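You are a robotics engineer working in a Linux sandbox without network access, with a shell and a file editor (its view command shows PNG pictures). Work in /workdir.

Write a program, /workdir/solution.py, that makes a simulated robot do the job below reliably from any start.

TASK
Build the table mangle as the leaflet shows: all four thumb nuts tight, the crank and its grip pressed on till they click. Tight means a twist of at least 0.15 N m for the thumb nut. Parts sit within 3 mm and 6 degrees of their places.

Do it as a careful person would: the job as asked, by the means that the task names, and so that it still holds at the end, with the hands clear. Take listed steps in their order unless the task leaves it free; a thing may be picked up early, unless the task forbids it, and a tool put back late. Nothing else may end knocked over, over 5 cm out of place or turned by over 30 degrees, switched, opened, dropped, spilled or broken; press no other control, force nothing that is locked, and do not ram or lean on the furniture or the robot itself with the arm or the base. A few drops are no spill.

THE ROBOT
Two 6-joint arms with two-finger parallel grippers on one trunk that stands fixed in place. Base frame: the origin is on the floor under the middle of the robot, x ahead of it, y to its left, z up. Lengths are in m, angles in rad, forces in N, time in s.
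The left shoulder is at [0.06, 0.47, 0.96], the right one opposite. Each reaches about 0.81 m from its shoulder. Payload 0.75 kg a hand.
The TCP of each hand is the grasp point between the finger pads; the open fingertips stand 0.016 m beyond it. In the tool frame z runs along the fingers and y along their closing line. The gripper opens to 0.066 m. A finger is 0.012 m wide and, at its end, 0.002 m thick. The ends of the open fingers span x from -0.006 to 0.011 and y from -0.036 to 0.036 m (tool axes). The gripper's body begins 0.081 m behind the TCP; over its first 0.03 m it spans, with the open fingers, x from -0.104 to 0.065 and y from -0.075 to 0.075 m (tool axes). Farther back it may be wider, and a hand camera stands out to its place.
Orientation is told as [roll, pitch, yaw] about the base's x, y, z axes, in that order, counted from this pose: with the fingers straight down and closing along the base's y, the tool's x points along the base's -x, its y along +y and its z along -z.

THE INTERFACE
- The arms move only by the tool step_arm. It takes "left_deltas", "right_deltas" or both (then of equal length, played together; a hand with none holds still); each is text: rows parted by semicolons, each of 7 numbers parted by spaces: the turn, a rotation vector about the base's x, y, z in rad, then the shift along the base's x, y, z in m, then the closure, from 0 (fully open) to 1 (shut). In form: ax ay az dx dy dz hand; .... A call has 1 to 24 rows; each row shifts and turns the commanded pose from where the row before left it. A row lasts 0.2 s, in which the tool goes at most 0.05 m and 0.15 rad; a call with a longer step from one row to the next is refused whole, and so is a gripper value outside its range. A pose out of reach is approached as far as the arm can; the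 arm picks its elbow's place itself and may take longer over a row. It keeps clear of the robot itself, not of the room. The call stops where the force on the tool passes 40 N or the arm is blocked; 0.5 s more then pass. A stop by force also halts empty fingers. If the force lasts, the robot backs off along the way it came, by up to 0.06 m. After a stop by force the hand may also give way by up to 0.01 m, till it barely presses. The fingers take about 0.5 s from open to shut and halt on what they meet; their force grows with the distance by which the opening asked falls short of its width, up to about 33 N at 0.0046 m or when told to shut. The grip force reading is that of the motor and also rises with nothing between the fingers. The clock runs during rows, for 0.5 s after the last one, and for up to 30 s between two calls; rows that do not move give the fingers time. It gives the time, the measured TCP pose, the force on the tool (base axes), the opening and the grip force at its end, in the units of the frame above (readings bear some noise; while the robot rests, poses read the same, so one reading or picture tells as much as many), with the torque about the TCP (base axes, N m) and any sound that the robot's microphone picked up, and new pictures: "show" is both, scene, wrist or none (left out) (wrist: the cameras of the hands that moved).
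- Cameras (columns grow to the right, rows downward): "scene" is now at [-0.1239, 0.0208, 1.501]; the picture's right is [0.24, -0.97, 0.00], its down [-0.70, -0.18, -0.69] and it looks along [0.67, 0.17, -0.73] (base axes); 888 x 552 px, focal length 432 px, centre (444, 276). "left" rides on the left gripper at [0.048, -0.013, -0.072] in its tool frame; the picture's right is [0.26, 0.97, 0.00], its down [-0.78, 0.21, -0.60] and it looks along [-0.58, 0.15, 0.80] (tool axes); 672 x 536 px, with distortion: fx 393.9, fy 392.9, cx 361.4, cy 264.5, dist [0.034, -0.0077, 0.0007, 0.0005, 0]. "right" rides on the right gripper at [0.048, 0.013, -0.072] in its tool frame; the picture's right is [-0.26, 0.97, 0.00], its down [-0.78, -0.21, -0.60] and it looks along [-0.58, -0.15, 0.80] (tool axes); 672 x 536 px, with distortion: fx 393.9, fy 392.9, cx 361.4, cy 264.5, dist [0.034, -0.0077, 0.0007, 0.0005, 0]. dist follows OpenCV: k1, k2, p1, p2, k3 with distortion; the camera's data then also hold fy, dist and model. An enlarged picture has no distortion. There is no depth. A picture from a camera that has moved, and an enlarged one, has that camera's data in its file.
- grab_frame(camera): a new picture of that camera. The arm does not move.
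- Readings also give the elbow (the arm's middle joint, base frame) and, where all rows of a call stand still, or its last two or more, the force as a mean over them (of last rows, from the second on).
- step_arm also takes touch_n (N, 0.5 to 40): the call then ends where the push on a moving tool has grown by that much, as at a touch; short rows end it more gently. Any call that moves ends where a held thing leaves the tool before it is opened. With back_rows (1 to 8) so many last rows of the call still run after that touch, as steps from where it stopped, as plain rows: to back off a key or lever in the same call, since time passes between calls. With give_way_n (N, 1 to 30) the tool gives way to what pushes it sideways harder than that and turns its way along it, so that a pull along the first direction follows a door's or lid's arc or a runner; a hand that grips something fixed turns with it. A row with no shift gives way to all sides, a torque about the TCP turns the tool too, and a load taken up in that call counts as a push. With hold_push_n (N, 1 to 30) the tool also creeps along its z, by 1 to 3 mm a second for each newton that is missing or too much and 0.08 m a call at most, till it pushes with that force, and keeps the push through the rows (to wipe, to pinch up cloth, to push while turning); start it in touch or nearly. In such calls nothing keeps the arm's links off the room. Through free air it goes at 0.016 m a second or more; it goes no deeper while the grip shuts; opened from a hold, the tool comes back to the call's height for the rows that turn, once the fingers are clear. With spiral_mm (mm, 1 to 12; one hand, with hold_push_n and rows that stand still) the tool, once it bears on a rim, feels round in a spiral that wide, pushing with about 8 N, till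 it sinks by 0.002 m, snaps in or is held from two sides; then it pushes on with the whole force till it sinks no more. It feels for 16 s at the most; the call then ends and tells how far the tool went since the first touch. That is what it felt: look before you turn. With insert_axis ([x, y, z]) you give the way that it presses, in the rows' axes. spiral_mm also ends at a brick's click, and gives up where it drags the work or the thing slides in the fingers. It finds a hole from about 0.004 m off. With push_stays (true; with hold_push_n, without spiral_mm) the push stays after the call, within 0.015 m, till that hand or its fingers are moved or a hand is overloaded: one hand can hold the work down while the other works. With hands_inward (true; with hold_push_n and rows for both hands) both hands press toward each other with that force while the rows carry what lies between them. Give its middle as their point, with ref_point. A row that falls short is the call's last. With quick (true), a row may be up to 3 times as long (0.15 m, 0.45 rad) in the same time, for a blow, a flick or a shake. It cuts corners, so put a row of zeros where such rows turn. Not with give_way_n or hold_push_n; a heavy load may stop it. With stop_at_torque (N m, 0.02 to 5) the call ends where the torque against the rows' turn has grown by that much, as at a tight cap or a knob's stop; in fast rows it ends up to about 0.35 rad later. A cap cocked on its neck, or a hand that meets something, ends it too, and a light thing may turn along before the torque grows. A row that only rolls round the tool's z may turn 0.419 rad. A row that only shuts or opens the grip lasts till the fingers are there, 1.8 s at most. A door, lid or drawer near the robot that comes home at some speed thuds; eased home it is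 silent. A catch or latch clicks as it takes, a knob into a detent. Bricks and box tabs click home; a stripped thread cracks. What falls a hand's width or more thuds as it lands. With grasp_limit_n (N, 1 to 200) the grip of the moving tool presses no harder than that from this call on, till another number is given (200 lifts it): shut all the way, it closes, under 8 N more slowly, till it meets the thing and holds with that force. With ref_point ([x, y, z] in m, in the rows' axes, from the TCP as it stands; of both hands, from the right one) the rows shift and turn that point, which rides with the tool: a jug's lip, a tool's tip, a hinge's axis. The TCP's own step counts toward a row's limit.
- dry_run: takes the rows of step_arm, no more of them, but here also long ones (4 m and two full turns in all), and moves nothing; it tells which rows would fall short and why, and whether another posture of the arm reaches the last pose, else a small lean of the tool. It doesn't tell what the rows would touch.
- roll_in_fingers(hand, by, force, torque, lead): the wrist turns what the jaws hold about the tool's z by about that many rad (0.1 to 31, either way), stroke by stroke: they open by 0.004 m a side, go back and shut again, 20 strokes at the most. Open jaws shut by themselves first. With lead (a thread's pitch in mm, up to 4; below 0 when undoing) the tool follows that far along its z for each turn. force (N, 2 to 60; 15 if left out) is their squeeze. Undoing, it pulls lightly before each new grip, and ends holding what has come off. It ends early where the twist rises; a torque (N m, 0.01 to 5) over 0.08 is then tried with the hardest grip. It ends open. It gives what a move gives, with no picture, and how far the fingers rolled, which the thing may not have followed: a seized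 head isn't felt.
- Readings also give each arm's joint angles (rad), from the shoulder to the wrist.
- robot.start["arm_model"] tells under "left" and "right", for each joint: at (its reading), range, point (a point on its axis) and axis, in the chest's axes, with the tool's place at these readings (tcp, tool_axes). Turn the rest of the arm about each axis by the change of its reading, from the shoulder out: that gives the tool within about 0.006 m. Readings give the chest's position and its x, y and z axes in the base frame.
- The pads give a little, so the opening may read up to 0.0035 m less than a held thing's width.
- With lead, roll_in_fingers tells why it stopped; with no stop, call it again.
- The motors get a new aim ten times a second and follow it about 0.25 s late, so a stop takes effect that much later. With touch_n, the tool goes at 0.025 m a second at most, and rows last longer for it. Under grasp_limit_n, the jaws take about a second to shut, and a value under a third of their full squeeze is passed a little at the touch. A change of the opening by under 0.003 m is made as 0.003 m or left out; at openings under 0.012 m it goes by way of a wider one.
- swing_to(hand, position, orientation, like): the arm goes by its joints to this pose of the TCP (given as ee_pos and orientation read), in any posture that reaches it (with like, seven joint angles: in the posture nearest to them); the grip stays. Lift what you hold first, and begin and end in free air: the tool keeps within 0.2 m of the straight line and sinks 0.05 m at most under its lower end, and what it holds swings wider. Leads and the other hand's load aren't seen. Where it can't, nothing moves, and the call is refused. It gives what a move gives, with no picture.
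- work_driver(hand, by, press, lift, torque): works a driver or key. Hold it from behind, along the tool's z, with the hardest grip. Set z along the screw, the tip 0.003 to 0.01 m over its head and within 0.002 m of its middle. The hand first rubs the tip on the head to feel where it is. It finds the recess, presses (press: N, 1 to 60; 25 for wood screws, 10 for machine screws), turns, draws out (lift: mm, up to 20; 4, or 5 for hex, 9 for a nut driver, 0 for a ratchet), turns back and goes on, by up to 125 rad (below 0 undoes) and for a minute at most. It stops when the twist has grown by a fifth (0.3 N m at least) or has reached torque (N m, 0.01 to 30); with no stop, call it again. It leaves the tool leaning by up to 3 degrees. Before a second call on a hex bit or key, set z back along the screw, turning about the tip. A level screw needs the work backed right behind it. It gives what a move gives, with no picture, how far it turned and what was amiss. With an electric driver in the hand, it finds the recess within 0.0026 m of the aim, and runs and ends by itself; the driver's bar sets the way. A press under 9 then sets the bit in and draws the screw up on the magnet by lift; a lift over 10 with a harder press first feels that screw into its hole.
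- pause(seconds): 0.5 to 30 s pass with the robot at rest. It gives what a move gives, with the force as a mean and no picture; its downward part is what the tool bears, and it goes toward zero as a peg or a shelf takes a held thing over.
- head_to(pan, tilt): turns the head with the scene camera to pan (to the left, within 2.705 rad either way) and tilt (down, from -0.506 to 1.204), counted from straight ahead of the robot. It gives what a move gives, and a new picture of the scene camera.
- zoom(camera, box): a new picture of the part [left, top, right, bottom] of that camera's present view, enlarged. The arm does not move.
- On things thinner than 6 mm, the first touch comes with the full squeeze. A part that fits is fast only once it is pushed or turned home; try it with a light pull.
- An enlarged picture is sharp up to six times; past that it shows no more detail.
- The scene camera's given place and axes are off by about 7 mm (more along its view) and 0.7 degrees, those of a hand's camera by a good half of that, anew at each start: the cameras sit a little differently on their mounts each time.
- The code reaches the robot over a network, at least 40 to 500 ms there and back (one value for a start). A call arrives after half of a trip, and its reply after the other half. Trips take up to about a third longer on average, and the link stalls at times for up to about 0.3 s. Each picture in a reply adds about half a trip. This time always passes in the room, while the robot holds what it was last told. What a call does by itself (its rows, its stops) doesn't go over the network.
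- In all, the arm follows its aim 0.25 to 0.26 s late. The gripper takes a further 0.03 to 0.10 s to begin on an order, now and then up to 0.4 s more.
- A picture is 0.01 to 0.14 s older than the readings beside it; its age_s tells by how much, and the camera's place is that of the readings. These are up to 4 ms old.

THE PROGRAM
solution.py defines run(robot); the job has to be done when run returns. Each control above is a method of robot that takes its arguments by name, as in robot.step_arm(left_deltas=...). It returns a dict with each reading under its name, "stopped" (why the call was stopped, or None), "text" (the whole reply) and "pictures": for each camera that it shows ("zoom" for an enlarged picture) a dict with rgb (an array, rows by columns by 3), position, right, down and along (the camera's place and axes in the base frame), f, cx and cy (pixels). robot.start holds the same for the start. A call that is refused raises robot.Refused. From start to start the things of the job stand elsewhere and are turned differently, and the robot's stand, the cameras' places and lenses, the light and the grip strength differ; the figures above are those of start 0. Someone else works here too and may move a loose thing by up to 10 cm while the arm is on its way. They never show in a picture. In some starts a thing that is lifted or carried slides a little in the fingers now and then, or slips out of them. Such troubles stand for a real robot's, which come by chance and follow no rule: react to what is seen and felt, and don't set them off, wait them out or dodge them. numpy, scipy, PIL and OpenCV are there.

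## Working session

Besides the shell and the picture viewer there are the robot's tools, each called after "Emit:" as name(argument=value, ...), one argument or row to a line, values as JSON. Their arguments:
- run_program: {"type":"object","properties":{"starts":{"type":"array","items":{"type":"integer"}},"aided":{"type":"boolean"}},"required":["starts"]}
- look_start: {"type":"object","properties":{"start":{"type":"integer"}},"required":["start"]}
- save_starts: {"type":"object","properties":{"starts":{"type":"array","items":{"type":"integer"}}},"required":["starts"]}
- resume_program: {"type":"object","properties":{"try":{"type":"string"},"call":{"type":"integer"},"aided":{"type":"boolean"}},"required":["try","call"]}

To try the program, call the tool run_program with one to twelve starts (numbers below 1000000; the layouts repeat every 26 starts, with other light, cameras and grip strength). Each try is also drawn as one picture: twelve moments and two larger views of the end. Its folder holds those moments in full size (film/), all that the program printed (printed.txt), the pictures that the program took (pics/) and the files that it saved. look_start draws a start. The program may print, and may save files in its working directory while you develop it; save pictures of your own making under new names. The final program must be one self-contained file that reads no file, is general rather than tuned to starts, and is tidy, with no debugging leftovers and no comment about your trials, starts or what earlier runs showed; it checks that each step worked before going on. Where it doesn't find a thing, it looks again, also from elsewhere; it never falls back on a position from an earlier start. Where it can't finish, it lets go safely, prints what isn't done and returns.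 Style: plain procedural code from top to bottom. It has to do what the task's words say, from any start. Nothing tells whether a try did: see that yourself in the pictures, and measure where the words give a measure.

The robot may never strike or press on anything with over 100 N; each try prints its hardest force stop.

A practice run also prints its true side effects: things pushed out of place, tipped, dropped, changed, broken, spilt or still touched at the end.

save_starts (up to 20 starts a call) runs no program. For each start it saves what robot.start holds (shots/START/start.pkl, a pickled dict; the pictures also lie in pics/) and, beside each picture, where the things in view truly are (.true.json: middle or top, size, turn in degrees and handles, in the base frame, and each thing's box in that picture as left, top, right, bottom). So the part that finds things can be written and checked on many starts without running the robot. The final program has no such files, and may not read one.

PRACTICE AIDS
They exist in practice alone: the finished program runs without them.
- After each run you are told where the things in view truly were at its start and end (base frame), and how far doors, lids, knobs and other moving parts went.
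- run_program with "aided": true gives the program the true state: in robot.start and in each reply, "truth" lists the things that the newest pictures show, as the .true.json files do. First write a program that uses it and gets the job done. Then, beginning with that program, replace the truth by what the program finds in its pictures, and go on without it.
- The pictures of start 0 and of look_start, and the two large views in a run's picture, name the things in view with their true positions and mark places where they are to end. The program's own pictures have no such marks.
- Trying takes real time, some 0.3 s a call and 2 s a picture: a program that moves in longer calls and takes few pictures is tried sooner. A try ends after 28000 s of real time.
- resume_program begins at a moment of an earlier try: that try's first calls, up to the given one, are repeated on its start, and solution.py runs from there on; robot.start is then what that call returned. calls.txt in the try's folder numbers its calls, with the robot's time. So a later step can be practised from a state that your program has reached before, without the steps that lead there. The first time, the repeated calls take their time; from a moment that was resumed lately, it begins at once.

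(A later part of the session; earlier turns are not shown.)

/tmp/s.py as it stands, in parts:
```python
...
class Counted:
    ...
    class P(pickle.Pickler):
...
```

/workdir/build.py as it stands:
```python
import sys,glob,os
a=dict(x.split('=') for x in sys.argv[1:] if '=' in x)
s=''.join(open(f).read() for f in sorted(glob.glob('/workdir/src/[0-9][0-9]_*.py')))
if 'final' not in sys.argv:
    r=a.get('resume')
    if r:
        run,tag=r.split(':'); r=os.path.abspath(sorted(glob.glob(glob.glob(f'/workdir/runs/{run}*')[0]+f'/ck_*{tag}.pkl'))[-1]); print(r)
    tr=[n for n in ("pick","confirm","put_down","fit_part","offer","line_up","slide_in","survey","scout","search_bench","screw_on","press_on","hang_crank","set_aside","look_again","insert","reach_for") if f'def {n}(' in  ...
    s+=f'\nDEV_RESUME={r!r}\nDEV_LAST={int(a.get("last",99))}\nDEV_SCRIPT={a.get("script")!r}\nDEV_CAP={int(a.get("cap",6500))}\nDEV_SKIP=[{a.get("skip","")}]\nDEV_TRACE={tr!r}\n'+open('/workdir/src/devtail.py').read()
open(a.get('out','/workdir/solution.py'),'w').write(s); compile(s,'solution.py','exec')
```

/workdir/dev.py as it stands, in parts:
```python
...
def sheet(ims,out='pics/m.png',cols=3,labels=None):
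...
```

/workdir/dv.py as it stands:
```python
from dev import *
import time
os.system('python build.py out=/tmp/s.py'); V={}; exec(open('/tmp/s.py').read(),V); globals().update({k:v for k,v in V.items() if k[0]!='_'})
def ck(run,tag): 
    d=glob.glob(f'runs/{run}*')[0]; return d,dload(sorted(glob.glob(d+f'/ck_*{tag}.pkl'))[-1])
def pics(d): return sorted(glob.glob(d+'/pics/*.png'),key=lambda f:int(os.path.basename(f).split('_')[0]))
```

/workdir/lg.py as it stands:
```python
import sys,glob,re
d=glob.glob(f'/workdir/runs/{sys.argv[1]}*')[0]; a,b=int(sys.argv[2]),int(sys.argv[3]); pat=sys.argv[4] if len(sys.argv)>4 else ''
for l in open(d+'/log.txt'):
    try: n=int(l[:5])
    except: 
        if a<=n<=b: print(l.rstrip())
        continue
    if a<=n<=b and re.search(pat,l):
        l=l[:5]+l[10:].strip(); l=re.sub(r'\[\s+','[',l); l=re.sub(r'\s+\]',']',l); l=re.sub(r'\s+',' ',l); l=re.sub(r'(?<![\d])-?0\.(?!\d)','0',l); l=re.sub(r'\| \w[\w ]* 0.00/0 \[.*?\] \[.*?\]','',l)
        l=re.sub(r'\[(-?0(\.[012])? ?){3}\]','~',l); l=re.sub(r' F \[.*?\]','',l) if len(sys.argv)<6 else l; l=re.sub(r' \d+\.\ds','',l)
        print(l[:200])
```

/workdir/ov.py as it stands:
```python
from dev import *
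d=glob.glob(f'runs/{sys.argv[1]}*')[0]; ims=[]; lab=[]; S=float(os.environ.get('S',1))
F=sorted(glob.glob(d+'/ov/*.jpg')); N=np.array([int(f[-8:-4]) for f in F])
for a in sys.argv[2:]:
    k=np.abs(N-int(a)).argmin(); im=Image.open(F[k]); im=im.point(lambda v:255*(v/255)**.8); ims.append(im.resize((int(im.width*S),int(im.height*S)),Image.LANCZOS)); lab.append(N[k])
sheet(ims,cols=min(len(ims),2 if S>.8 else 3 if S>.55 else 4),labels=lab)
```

View /workdir/pics/m.png

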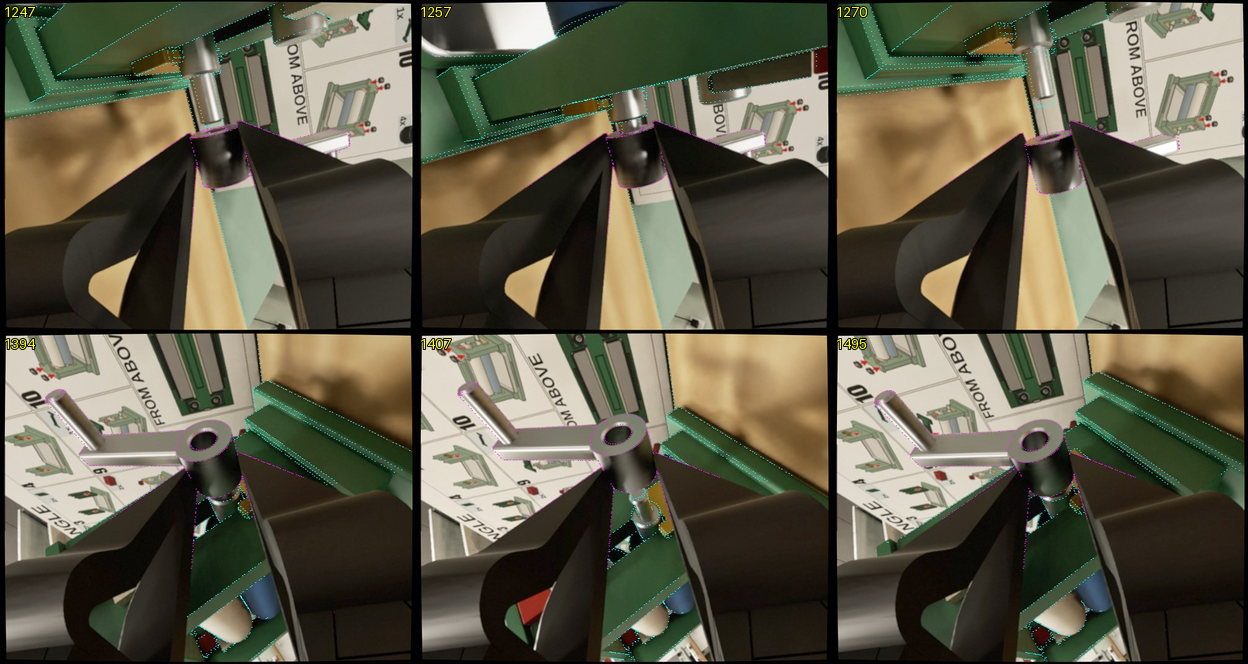

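```bash
cd /workdir && ls runs | tail -22; for r in 021 022 023 024 025 026 027; do echo == $r; grep -hE "crank|snap|thud|push " runs/$r*/log.txt 2>/dev/null | grep -v "look\|found" | cut -c1-170 | head -14; done; ls x*.py; 
```

```text
013_start4
014_start4
015_start4
016_start1
016_start2
016_start4
017_start4
018_start4
019_start4
020_start4
021_start4
022_start4
023_start4
024_start4
025_start4
026_start4
027_start4
028_start4
029_start105
029_start107
029_start116
029_start127
== 021
== 022
 909    0  plan crank [ -20.8 -306.2   11.4] [-11.5 -84.3 -11.3] 7.9s None
== 023
 909    0  plan crank [ -20.8 -306.2   11.4] [-11.5 -84.3 -11.3] 7.4s None
== 024
 909    0  plan crank [ -20.8 -306.2   11.4] [-11.5 -84.3 -11.3] 3.5s right cost 9.4 n1 w22 z@pick [ 4.  1. -9.] z@stop [ 8.  2. -6.] goal
 928 1218  plan crank [ -20.5 -307.9   52.7] [-10.4 -84.8 -11.8] 0.1s right cost 7.5 n1 w22 z@pick [ 4.  1. -9.] z@stop [ 8.  2. -6.] goal
 950 1244  plan crank [   0.5 -117.8   91.3] [ -7.  -68.1  -2.9] 2.0s right cost 5.0 n1 w13 z@pick [ 4.  9. -2.] z@stop [-0.  9. -3.] goal
== 025
 909    0  plan crank [ -20.8 -306.2   11.4] [-11.5 -84.3 -11.3] 3.4s right cost 9.4 n1 w22 z@pick [ 4.  1. -9.] z@stop [ 8.  2. -6.] goal
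 927 1215  plan crank [ -23.1 -305.5   51.9] [-10.1 -84.8 -11.1] 0.1s right cost 7.4 n1 w22 z@pick [ 4.  1. -9.] z@stop [ 8.  2. -6.] goal
 962 1258  plan crank [   4.2 -125.3   86.7] [ -5.7 -72.9  -8.4] 1.6s right cost 4.9 n1 w22 z@pick [ 4.  9. -2.] z@stop [-1.  9. -3.] goal
== 026
 909    0  plan crank [ -20.8 -306.2   11.4] [-11.5 -84.3 -11.3] 3.2s right cost 10.7 n1 w8 z@pick [ 3.  7. -6.] z@stop [ 4.  8. -5.] goal
 914 1199  plan crank [ -20.4 -306.5   11.3] [-11.1 -84.4 -10.9] 8.6s right cost 15.2 n2 w22 z@pick [  1.  -2. -10.] z@stop [  2.  -2. -10.] [ -38.4 -242.    11. ]
 931 1235  plan crank [ -22.7 -309.9   50.6] [-11.1 -83.3 -11. ] 4.9s right cost 13.4 n2 w22 z@pick [  1.  -2. -10.] z@stop [  2.  -2. -10.] [ -38.4 -242.    11. ]
 941 1253  plan crank [ -38.3 -241.4   11. ] [  0.  -85.7   0. ] 0.6s right cost 7.3 n1 w8 z@pick [-1.  5. -9.] z@stop [ 4.  5. -8.] goal
 956 1275  plan crank [ -39.3 -241.4   51.3] [ -1.3 -87.5  -0.5] 0.1s right cost 4.3 n1 w8 z@pick [-1.  5. -9.] z@stop [ 3.  5. -8.] goal
 979 1303  plan crank [   5.  -130.8   84.4] [ -2.6 -61.3   0.5] 0.1s right cost 2.1 n1 w22 z@pick [ 8.  5. -2.] z@stop [ 2.  5. -8.] goal
== 027
 909    0  plan crank [ -20.8 -306.2   11.4] [-11.5 -84.3 -11.3] 3.5s right cost 9.4 n1 w22 z@pick [ 4.  1. -9.] z@stop [ 8.  2. -6.] goal
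 926 1215  plan crank [ -21.2 -307.6   52.6] [-10.7 -84.7 -11.4] 0.1s right cost 7.4 n1 w22 z@pick [ 4.  1. -9.] z@stop [ 8.  2. -6.] goal
 942 1235  REP push 3 [  -9.6 -119.2   85.9] aim-q [  8. -17.  -2.  -1.  -5.   4.] W [ -5.9 -14.8  -5.9] w 20.9 []
 944 1237  REP push 6 [ -10.2 -117.7   87.7] aim-q [ 15. -19.  -8.   1. -12.   2.] W [-2.  -9.7 -6.2] w 20.9 []
 946 1239  REP push 9 [  -9.8 -116.6   88.1] aim-q [ 26. -23.  -9.  -5. -15.   8.] W [ -5.5 -18.8  -5.1] w 20.9 []
 948 1241  REP push 12 [  -9.2 -115.7   89.9] aim-q [ 34. -24. -11.  -8. -23.   4.] W [ -4.1 -20.6  -5.2] w 20.9 []
 950 1243  TEXT step_arm heard: snap
 950 1243  REP push 15 [  -9.5 -114.7   90.6] aim-q [ 41. -25. -18.  -4. -26.   8.] W [ -7.1 -25.   -5.6] w 21.2 [('heard', 'snap')]
 952 1245  REP push 18 [  -9.1 -114.    91.3] aim-q [ 50. -28. -19.  -8. -33.   5.] W [ -3.5 -25.3  -6.3] w 21.2 []
 954 1247  REP push 22 [  -8.7 -114.5   92.3] aim-q [0. 0. 0. 0. 0. 0.] W [-5.2 -7.9  2.8] w 21.2 [('stops so far', '1, the hardest at 40 N')]
 956 1248  REP push 26 [  -9.  -115.    91.4] aim-q [0. 0. 0. 0. 0. 0.] W [ 1.2  3.4 -0.6] w 20.9 [('stops so far', '2, the hardest at 40 N')]
 990 1295  REP push 3 [  52.2 -176.6  104.6] aim-q [ 11. -19. -19.   7.   4.  -8.] W [ 4.4  2.2 -6.4] w 20.5 [('stops so far', '3, the hardest at 40 N')]
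 992 1298  REP push 6 [  52.9 -176.2  104.6] aim-q [ 21. -19. -10.  10.  -2.  -2.] W [14.8 10.9 -3.9] w 20.5 [('stops so far', '3, the hardest at 40 N')]
 994 1300  REP push 9 [  53.1 -176.1  105.1] aim-q [ 30. -19. -12.  13. -14.  -7.] W [13.   5.6 -3.8] w 20.5 [('stops so far', '3, the hardest at 40 N')]
x1.py
x2.py
x3.py
```

```bash
cd /workdir && python lg.py 024 928 952 'move|fingers|slide|seated|look|TEXT' F | cut -c1-200; python lg.py 025 945 964 'move|fingers|slide|seated|look|TEXT' F | cut -c1-200; python lg.py 029_start105 1508 1800 'STEP|plan|slide_to|seated|TEXT|STOP|push|swing|rub|fit_part|pick =|PUT_DOWN|HANG|reach_for|fingers' | sed 's/(the readings.*//; s/the force on the tool passed its limit at//' | cut -c1-150 | head -60
```

```text
 928 look r [0.4 -0.2 -1.] ~ | held 0.54/253 [-0.1 -0.3 0.1] [0.8 -0.1 -0.2]
 929 move r 13 by [16.5 149.2 18.3] miss [-0.2 0 -2.1] F [-2.8, -4.5, -2.1]
 930 look r [4.9 -1.6 3.6] [0.2 -0.9 -0.8] | held 0.50/252 ~ ~ | drive rol 0.46/104 [-0.1 0.1 0.3] ~
 931 move r 3 by [-3.8 14. -2.6] miss [1.9 -1.8 0.2] F [0.6, 0.1, -1.7]
 932 look r [0.2 0.7 -0.3] ~ | held 0.52/253 ~ ~ | drive rol 0.43/116 ~ ~
 933 move r 2 by [-1.8 10.1 0.1] miss [-0.6 0.6 1.4] F [-4.5, -11.3, -0.9]
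 934 look r ~ ~ | held 0.54/253 ~ ~ | drive rol 0.43/81 ~ ~
 939 look r ~ ~ | held 0.52/253 ~ ~ | drive rol 0.46/85 ~ ~
 940 look r ~ ~ | held 0.54/252 ~ ~ | drive rol 0.46/86 ~ ~
 941 move r 4 by [-0.2 10. -0.2] miss [2.2 -2.2 0.6] F [-1.1, -0.1, -0.5] C
 942 look r [0.8 -0.4 -1.1] ~ | held 0.53/257 [-0.4 -0.2 0.3] [0.7 -2.1 -0.5] | drive rol 0.46/76 ~ ~
 943 move r 4 by [-2.6 9.3 0.8] miss [2.1 -2.3 -0.6] F [-1.1, -1.7, -3.4] C
 944 look r [-1.1 -0.5 0.2] ~ | held 0.54/255 ~ ~ | drive rol 0.60/62 ~ ~
 946 fingers 36.0 -> 36.0 0.2
 947 move r 3 by [-9.5 -1.5 7.1] miss [0.9 1.1 2.2] F [1.9, 2.6, -3.3]
 948 move r 3 by [-26.3 -4.2 19.4] miss [0.4 2.2 0.8] F [2.8, 4.9, -2.8]
 949 look r [0.3 -0.9 0.5] [0.6 -0.1 -0.3]
 950 look r ~ ~ | crank 0.44/171 [-0.6 1.4 0.2] [-1.2 0.1 -2.4]
 951 fingers 66.0 -> 65.9 0.0
 945 look r ~ ~ | held 0.50/259 [-0.1 0 0.3] [-0.1 -0.3 0.1] | drive rol 0.37/83 ~ ~
 951 look r ~ ~ | held 0.52/258 ~ ~ | drive rol 0.38/84 ~ ~
 952 look r ~ ~ | held 0.52/258 ~ ~ | drive rol 0.37/85 ~ ~
 953 move r 4 by [-0.1 9.2 -0.5] miss [2.7 -5.1 -3.1] F [-6.1, -11.0, -0.2] C
 954 look r [0.4 -0.5 -0.8] ~ | held 0.52/255 [-0.2 0 0.3] [0.1 -0.5 0] | drive rol 0.45/106 ~ ~
 955 move r 6 by [-2.9 11.5 4.] miss [5.6 -9. -4.7] F [3.0, 2.6, -2.7] C
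 956 look r [0.3 0.1 -0.1] ~ | held 0.47/249 [-1.3 -0.2 1.8] [0.6 -5.3 -0.3] | drive rol 0.37/88 ~ ~
 958 fingers 36.0 -> 35.6 0.0
 959 move r 3 by [-9.4 -1.7 7.3] miss [0.7 0.4 -1.4] F [0.7, 0.1, -2.2]
 960 move r 3 by [-25.8 -4.6 20.] miss [2.7 0.7 2.2] F [0.9, 1.8, -0.4]
 961 look r [-0.1 -0.4 0.5] [0 -0.2 -0.4]
 962 look r ~ ~ | crank 0.37/191 ~ [0.9 -0.1 -5.2]
 963 fingers 66.0 -> 65.5 0.1
1508 swing -133.8 -> -129.8 0.38 hub [-0.8 -111.6 77.6] base [-0.1 2.7 0] ~
1508 seated True [-0.8 -111.6 77.6] [0 -129.8 0] seat [-1.2 -112.6 77.] ~
1508 fit_part = True
1508 === STEP 17 ('grip', 0) real 4309 cpu 233
1508 HANG_CRANK
1509 fingers 66.0 -> 66.1 0.0
1514 fingers 21.8 -> 22.1 0.0
1524 reach_for = True
1525 fingers 4.8 -> 7.4 16.0
1534 fingers 22.1 -> 22.5 0.7
1538 swing -0.0 -> 5.4 0.55 hub [-0.4 -109.8 76.6] base [0.1 2.3 0] ~
1538 plan grip [-78.6 -331.6 10.3] [-0.3 -0.9 90.7] right cost 0.4 n1 w22 z@pick [-3. 0 -9.] z@stop [0 3. -9.] goal
1539 fingers 66.0 -> 66.1 0.0
1543 fingers 36.0 -> 36.0 0.0
1555 reach_for = True
1556 fingers 0.0 -> 18.2 32.7
1558 pick = True
1558 plan grip [-78. -331.8 53.2] [-0.8 -1.3 90.] right cost 0.3 n1 w22 z@pick [-3. 0 -9.] z@stop [0 3. -9.] goal
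1563 swing 5.7 -> 6.1 0.56 hub [-0.2 -109.8 77.1] base [0.1 2.3 0] ~
1602 rub [0.7 -24.8 -3.6]
1620 slide_to 17.3 True [-0.4 -15. -1.5]
1622 swing 6.5 -> 148.0 0.22 hub [-0.6 -112.1 77.] base [0.2 2.4 0] ~
1627 swing 147.9 -> 0.7 0.52 hub [-0.8 -109.7 77.1] base [0.2 2.4 0] ~
1652 rub [0.3 -24.2 -2.7]
1685 rub [-0.3 -23.7 -2.]
1689 slide_to 17.3 True [-0.9 -17.4 2.2]
1691 swing 0.5 -> 0.8 0.26 hub [0 -111.7 77.4] base [0.3 2.5 0] ~
1696 rub [4. -4.2 6.]
1713 STOPPED step_arm stopped in row 4 (right hand):  40 N 
1720 STOPPED step_arm stopped in row 4 (right hand):  40 N 
1725 STOPPED step_arm stopped in row 3 (right hand):  40 N 
1729 rub [10.3 -3.4 13.3]
1733 slide_to 1.0 False [11.1 -3.9 14.4]
1734 STOPPED step_arm stopped in row 7 (right hand):  40 N 
1736 fit_part = False
1736 plan grip [-8.3 -141. 41.7] [0.4 -3.3 1.9] right cost 0.3 n1 w22 z@pick [0 3. -9.] z@stop [0 3. -10.] goal
1741 swing 0.7 -> 5.5 0.60 hub [0.1 -113. 77.3] base [0.3 2.9 0] ~
1754 STOPPED step_arm stopped in row 4 (right hand):  40 N 
1757 STOPPED step_arm stopped in row 5 (right hand): the arm was blocked; the commanded pose is now the measured one
1792 rub [350.7 -128.9 99.1]
1793 STOPPED step_arm stopped in row 3 (right hand):  40 N 
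  File "solution.py", line 2432, in run
    if not do_step(cell, STEPS[index]):
           ~~~~~~~^^^^^^^^^^^^^^^^^^^^
  File "solution.py", line 2282, in do_step
    elif route and fit_part(cell, holder, step, route["stop"]):
                   ~~~~~~~~^^^^^^^^^^^^^^^^^^^^^^^^^^^^^^^^^^^
  File "solution.py", line 2371, in outer
    try: r = inner(*a, **k)
             ~~~~~^^^^^^^^^
  File "solution.py", line 2242, in fit_part
    if not insert(cell, hand, step, goal):
           ~~~~~~^^^^^^^^^^^^^^^^^^^^^^^^
  File "solution.py", line 2371, in outer
    try: r = inner(*a, **k)
             ~~~~~^^^^^^^^^
  File "solution.py", line 2190, in insert
    if slide_in(cell, hand, step, goal):
       ~~~~~~~~^^^^^^^^^^^^^^^^^^^^^^^^
  File "solution.py", line 2371, in outer
```

```bash
cd /workdir && python lg.py 029_start105 1558 1735 'look|move|settle|rub|slide_to|swing|STOP' F | sed 's/(the readings.*//; s/the force on the tool passed its limit at//' | cut -c1-175; S=.62 python ov.py 029_start105 1561 1562 1598 1620 1621 1622 1689 1690 1699
```

```text
1558 look r [0.6 -0.5 -0.3] ~ | held 0.51/90 [-0.1 0.7 0.5] [0.1 -0.7 -0.2]
1559 move r 18 by [38.5 119.4 -27.8] miss [1. -0.5 -0.9] F [3.6, 3.4, -1.5]
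1561 look r [-3.7 0.3 -4.2] [-0.3 0.3 0.4] | held 0.54/120 ~ ~ | crank 0.61/149 [-0.3 0.4 0] [0.5 0.3 0.2]
1563 look r ~ ~ | held 0.52/90 ~ ~
1563 swing 5.7 -> 6.1 0.56 hub [-0.2 -109.8 77.1] base [0.1 2.3 0] ~
1564 move r 3 by [3. 12.6 4.3] miss [-0.8 -0.8 1.3] F [-0.2, -1.1, -1.6]
1566 look r [-0.2 -0.2 -0.4] ~ | held 0.52/124 ~ [-0.1 -0.3 0] | crank 0.64/165 ~ [0.1 0.4 0.1]
1567 move r 2 by [0.9 10.2 -1.2] miss [-0.7 0.8 0.5] F [-2.8, -2.6, -2.2]
1569 look r [0.1 -0.1 0.6] [-0.3 0.2 0.2] | held 0.72/154 [0.8 -0.9 -1.2] [-0.6 2.7 -0.1] | crank 0.59/202 ~ ~
1574 settle [1.4 -0.3 -3.5 -1.4 0.2 0.1] -> 1.9 in 5
1576 look r ~ ~ | held 0.77/123 ~ [-0.4 -0.2 -0.1] | crank 0.63/178 ~ ~
1581 settle [-1.1 1.3 0.4 0.1 1.2 0.3] -> 1.9 in 5
1583 look r [0.2 0.1 0.3] ~ | held 0.78/123 ~ [-0.4 -0.1 -0.1] | crank 0.62/188 ~ ~
1588 settle [1. 0.6 -1. 0.2 1.1 0.4] -> 1.3 in 5
1590 look r ~ ~ | held 0.78/123 ~ ~ | crank 0.64/184 ~ ~
1595 settle [0.7 0.8 -0.3 0.4 0.6 0.2] -> 0.9 in 5
1597 look r ~ ~ | held 0.78/124 ~ [-0.1 -0.3 0] | crank 0.63/194 ~ ~
1598 move r 5 by [1. 11. 0.2] miss [2.5 -6.8 -4.4] F [-17.1, -20.1, 0.0] C
1601 look r [-0.8 -0.3 0.9] ~ | held 0.75/122 ~ ~ | crank 0.51/193 ~ ~
1602 move r 21 by [-2.2 2.3 3.] miss [0.8 -2.5 -3.5] F [2.0, 1.0, -1.5] C
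1602 rub [0.7 -24.8 -3.6]
1603 move r 4 by [-0.8 8.4 3.5] miss [3.2 -8. -4.] F [-13.9, -16.9, -0.4] C
1606 look r [-0.1 0.2 -0.4] ~ | held 0.75/121 ~ [0 0.5 -0.1] | crank 0.47/198 ~ ~
1607 move r 2 by [0 -3. 0] miss [0.1 -1. -3.2] F [-10.7, -8.4, -0.6] C
1609 look r [-4.7 0.4 -1.7] [-0.1 0 0.6] | held 0.64/126 ~ ~ | crank 0.60/177 ~ ~
1614 settle [1.3 0.3 9.2 0.2 0 -0.5] -> 1.2 in 5
1616 look r [-0.2 -0.3 -0.5] ~ | held 0.63/128 ~ ~ | crank 0.58/194 ~ ~
1617 move r 5 by [-0.4 10.5 -0.4] miss [-0.6 0.4 -0.9] F [0.4, 0.4, -3.0] C
1620 look r [0.4 0.3 0.5] [-2. 2. -1.2] | held 0.63/126 ~ ~ | crank 0.46/256 ~ ~
1620 slide_to 17.3 True [-0.4 -15. -1.5]
1622 look r ~ ~ | held 0.75/94 ~ ~
1622 swing 6.5 -> 148.0 0.22 hub [-0.6 -112.1 77.] base [0.2 2.4 0] ~
1623 move r 5 by [0 -24.2 0.1] miss [-0.4 1.4 0.7] F [4.0, 3.3, -2.6]
1625 look r [-0.9 0.5 0.3] ~ | held 0.64/130 ~ ~ | crank 0.33/100 ~ ~
1627 look r ~ ~ | held 0.75/94 ~ ~
1627 swing 147.9 -> 0.7 0.52 hub [-0.8 -109.7 77.1] base [0.2 2.4 0] ~
1630 look r [2.5 0 -2.7] [0.1 0.7 0.1] | held 0.65/127 ~ ~ | crank 0.58/167 ~ [0.1 0.3 0.1]
1631 move r 2 by [-3.5 8.1 1.7] miss [-0.4 -1.6 -0.8] F [-2.1, -1.7, -1.0]
1633 look r [0.9 -0.2 -0.5] [0.3 0.1 0.3] | held 0.64/127 ~ ~ | crank 0.62/184 ~ ~
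1638 settle [-0.7 0.6 1.5 0 -0.2 -0.1] -> 1.4 in 5
1640 look r [0 -0.1 0.5] ~ | held 0.65/130 ~ ~ | crank 0.60/192 ~ ~
1645 settle [1.2 -0.1 -0.3 -0.4 -0.5 -0.2] -> 0.8 in 5
1647 look r ~ ~ | held 0.66/129 ~ ~ | crank 0.60/195 ~ ~
1648 move r 4 by [-0.9 9.9 -0.1] miss [3.8 -6.7 -0.4] F [10.6, 3.9, 1.8] C
1651 look r [-1.1 0.2 -0.6] ~ | held 0.66/124 ~ ~ | crank 0.45/197 ~ ~
1652 move r 21 by [-2.9 2.3 1.7] miss [0.5 -2. -2.] F [2.6, 0.5, -3.6] C
1652 rub [0.3 -24.2 -2.7]
1653 move r 4 by [-0.7 7.7 2.2] miss [3.4 -7.4 -1.2] F [-3.8, -7.8, 0.9] C
1656 look r [-0.5 -0.1 0.7] ~ | held 0.64/125 ~ ~ | crank 0.49/202 ~ ~
1657 move r 2 by [0 -3. 0] miss [-1.3 0.3 -1.2] F [0.2, 0.8, -1.2] C
1659 look r [0 0.4 0.4] ~ | held 0.66/127 ~ ~ | crank 0.51/192 ~ ~
1664 settle [0.8 0 4.8 0.6 -0.3 0] -> 0.8 in 5
1666 look r [0 -0.3 -0.3] ~ | held 0.65/127 ~ ~ | crank 0.50/198 ~ ~
1671 settle [-0.4 -0.3 0.8 0.3 -0.5 -0.2] -> 1.5 in 5
1673 look r [0.3 -0.1 0.2] ~ | held 0.64/129 ~ ~ | crank 0.53/190 ~ ~
1678 settle [-0.2 0.3 1.2 0.5 -0.6 -0.1] -> 2.2 in 5
1680 look r [-0.4 0 -0.1] ~ | held 0.66/126 ~ ~ | crank 0.50/202 ~ ~
1681 move r 5 by [-2.1 10.3 -0.3] miss [4.7 -8.3 0.4] F [5.5, -3.1, 2.8] C
1684 look r [-2.1 -0.2 2.8] [0.4 -1.1 0.4] | held 0.65/124 ~ [0 0.3 0] | crank 0.59/199 ~ ~
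1685 move r 21 by [-1. 2.4 -3.3] miss [-0.7 -1.3 -1.9] F [-0.3, -1.0, -4.0] C
1685 rub [-0.3 -23.7 -2.]
1686 move r 4 by [0.7 9.3 2.] miss [-1.9 -2.7 -1.8] F [5.1, 3.8, -2.7] C
1689 look r [1.5 -0.2 4.2] [0.1 -3.3 -0.3] | held 0.79/121 ~ [0 0.5 0.1] | crank 0.55/237 ~ ~
1689 slide_to 17.3 True [-0.9 -17.4 2.2]
1691 look r ~ ~ | held 0.76/94 ~ ~
1691 swing 0.5 -> 0.8 0.26 hub [0 -111.7 77.4] base [0.3 2.5 0] ~
1692 move r 6 by [1.3 13.7 -2.5] miss [-1.5 -0.9 2.4] F [-7.6, -7.8, -2.3] C
1695 look r [1.3 -3.2 2.6] [-0.6 -0.1 -1.] | held 0.65/118 ~ ~ | crank 0.42/265 [0.1 0.3 0] ~
1696 move r 21 by [-1.9 3.2 -6.8] miss [2.8 -0.5 5.5] F [5.1, 3.6, 0.7] C
1696 rub [4. -4.2 6.]
1697 move r 4 by [-3.3 4.3 -6.1] miss [3.8 -4.1 6.] F [-10.5, -14.2, 3.1] C
1700 look r [-0.9 2. 0] [0.3 0 0.2] | held 0.62/119 ~ ~ | crank 0.46/269 ~ ~
1701 move r 2 by [0 -3. 0] miss [0.1 1.8 -0.2] F [16.2, 14.9, -0.4] C
1703 look r [-0.3 -0.2 0] ~ | held 0.62/121 ~ ~ | crank 0.46/276 ~ ~
1708 settle [-3.8 -0.3 -6.7 -0.1 -0.3 -0.2] -> 10.9 in 5
1710 look r [-1.1 1. 0.9] [-0.4 0.1 0.3] | held 0.63/120 [-0.1 0.1 -0.6] [0 0.5 0.2] | crank 0.36/281 ~ ~
1713 STOPPED step_arm stopped in row 4 (right hand):  40 N 
1715 settle [-5.3 -0.4 -10.1 -0.7 0.2 0.2] -> 14.0 in 5
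1717 look r [-0.2 0.1 -0.7] ~ | held 0.62/122 ~ [0.1 0.3 0.1] | crank 0.35/285 ~ ~
1720 STOPPED step_arm stopped in row 4 (right hand):  40 N 
1722 settle [-6.5 -0.5 -11.9 -0.7 0.2 0.3] -> 15.2 in 5
1724 look r [1.3 0.9 -1.9] ~ | held 0.60/123 ~ [0.1 0.3 0.1] | crank 0.39/287 ~ ~
1725 STOPPED step_arm stopped in row 3 (right hand):  40 N 
1725 move r 6 by [-7.9 4.6 -10.5] miss [9.7 -4.7 11.] F [-1.7, -2.4, 2.7] C
1728 look r [0.2 0.2 -0.3] ~ | held 0.60/123 ~ ~ | crank 0.41/287 ~ ~
1729 move r 21 by [-10.7 2.6 -11.4] miss [10.1 -2.2 11.3] F [12.9, 5.8, 9.8] C
1729 rub [10.3 -3.4 13.3]
1730 move r 7 by [-10.4 5.5 -11.7] miss [11.4 -5.1 11.9] F [12.8, 3.3, 11.2] C
1733 look r [-1. -0.2 0.1] ~ | held 0.62/121 ~ ~ | crank 0.42/294 ~ ~
1733 slide_to 1.0 False [11.1 -3.9 14.4]
1734 STOPPED step_arm stopped in row 7 (right hand):  40 N 
1734 move r 7 by [0 -32.4 -0.1] miss [-12.1 24.5 3.] F [-16.3, -14.5, -0.4]
```

View /workdir/pics/m.png

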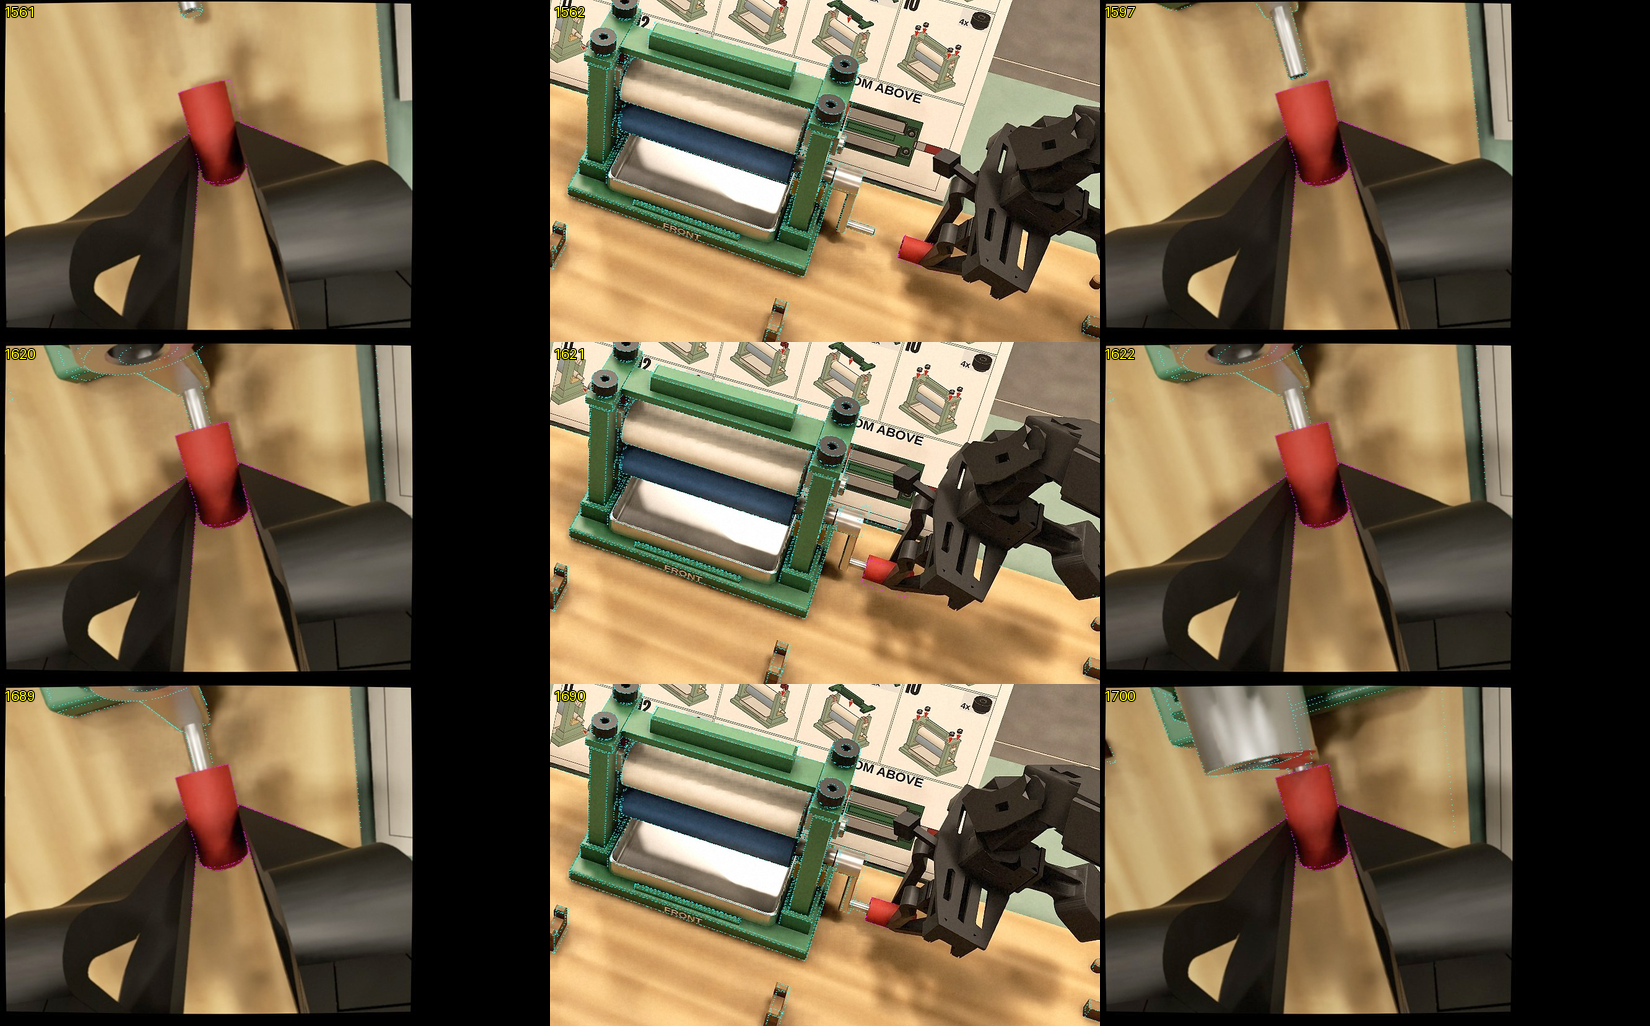

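```bash
cd /workdir && ls runs/029_start105/pics | tail -3; python - <<'E'
from dv import *
d=glob.glob('runs/029_start105')[0]; P=pics(d)
C=[l.split() for l in open(d+'/calls.txt') if l.split()[-1] in('zoom','grab_frame')]
print(len(P),len(C),P[:5],C[:3])
off=len(P)-len(C); M={int(c[0]):p for c,p in zip(C,P[off:])}
ims=[];lab=[]
for n in (1597,1616,1647,1680,1620,1689):
    k=n if 'zoom' in M.get(n,'') else n+1 if 'zoom' in M.get(n+1,'') else n-1
    im=Image.open(M[k]); print(k,M[k],im.size); ims.append(im.resize((im.width*2//3,im.height*2//3),Image.LANCZOS)); lab.append(k)
sheet(ims,cols=3,labels=lab)
E
```

```text
993_left.png
997_left.json
997_left.png
556 553 ['runs/029_start105/pics/000_scene.png', 'runs/029_start105/pics/000_left.png', 'runs/029_start105/pics/000_right.png', 'runs/029_start105/pics/005_scene.png', 'runs/029_start105/pics/006_zoom.png'] [['4', '12.9', 's', 'grab_frame'], ['5', '13.6', 's', 'zoom'], ['6', '13.8', 's', 'zoom']]
1597 runs/029_start105/pics/1667_zoom.png (888, 552)
1616 runs/029_start105/pics/1687_zoom.png (888, 552)
1647 runs/029_start105/pics/1718_zoom.png (888, 552)
1680 runs/029_start105/pics/1751_zoom.png (888, 552)
1620 runs/029_start105/pics/1691_zoom.png (888, 552)
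1689 runs/029_start105/pics/1760_zoom.png (888, 552)
```

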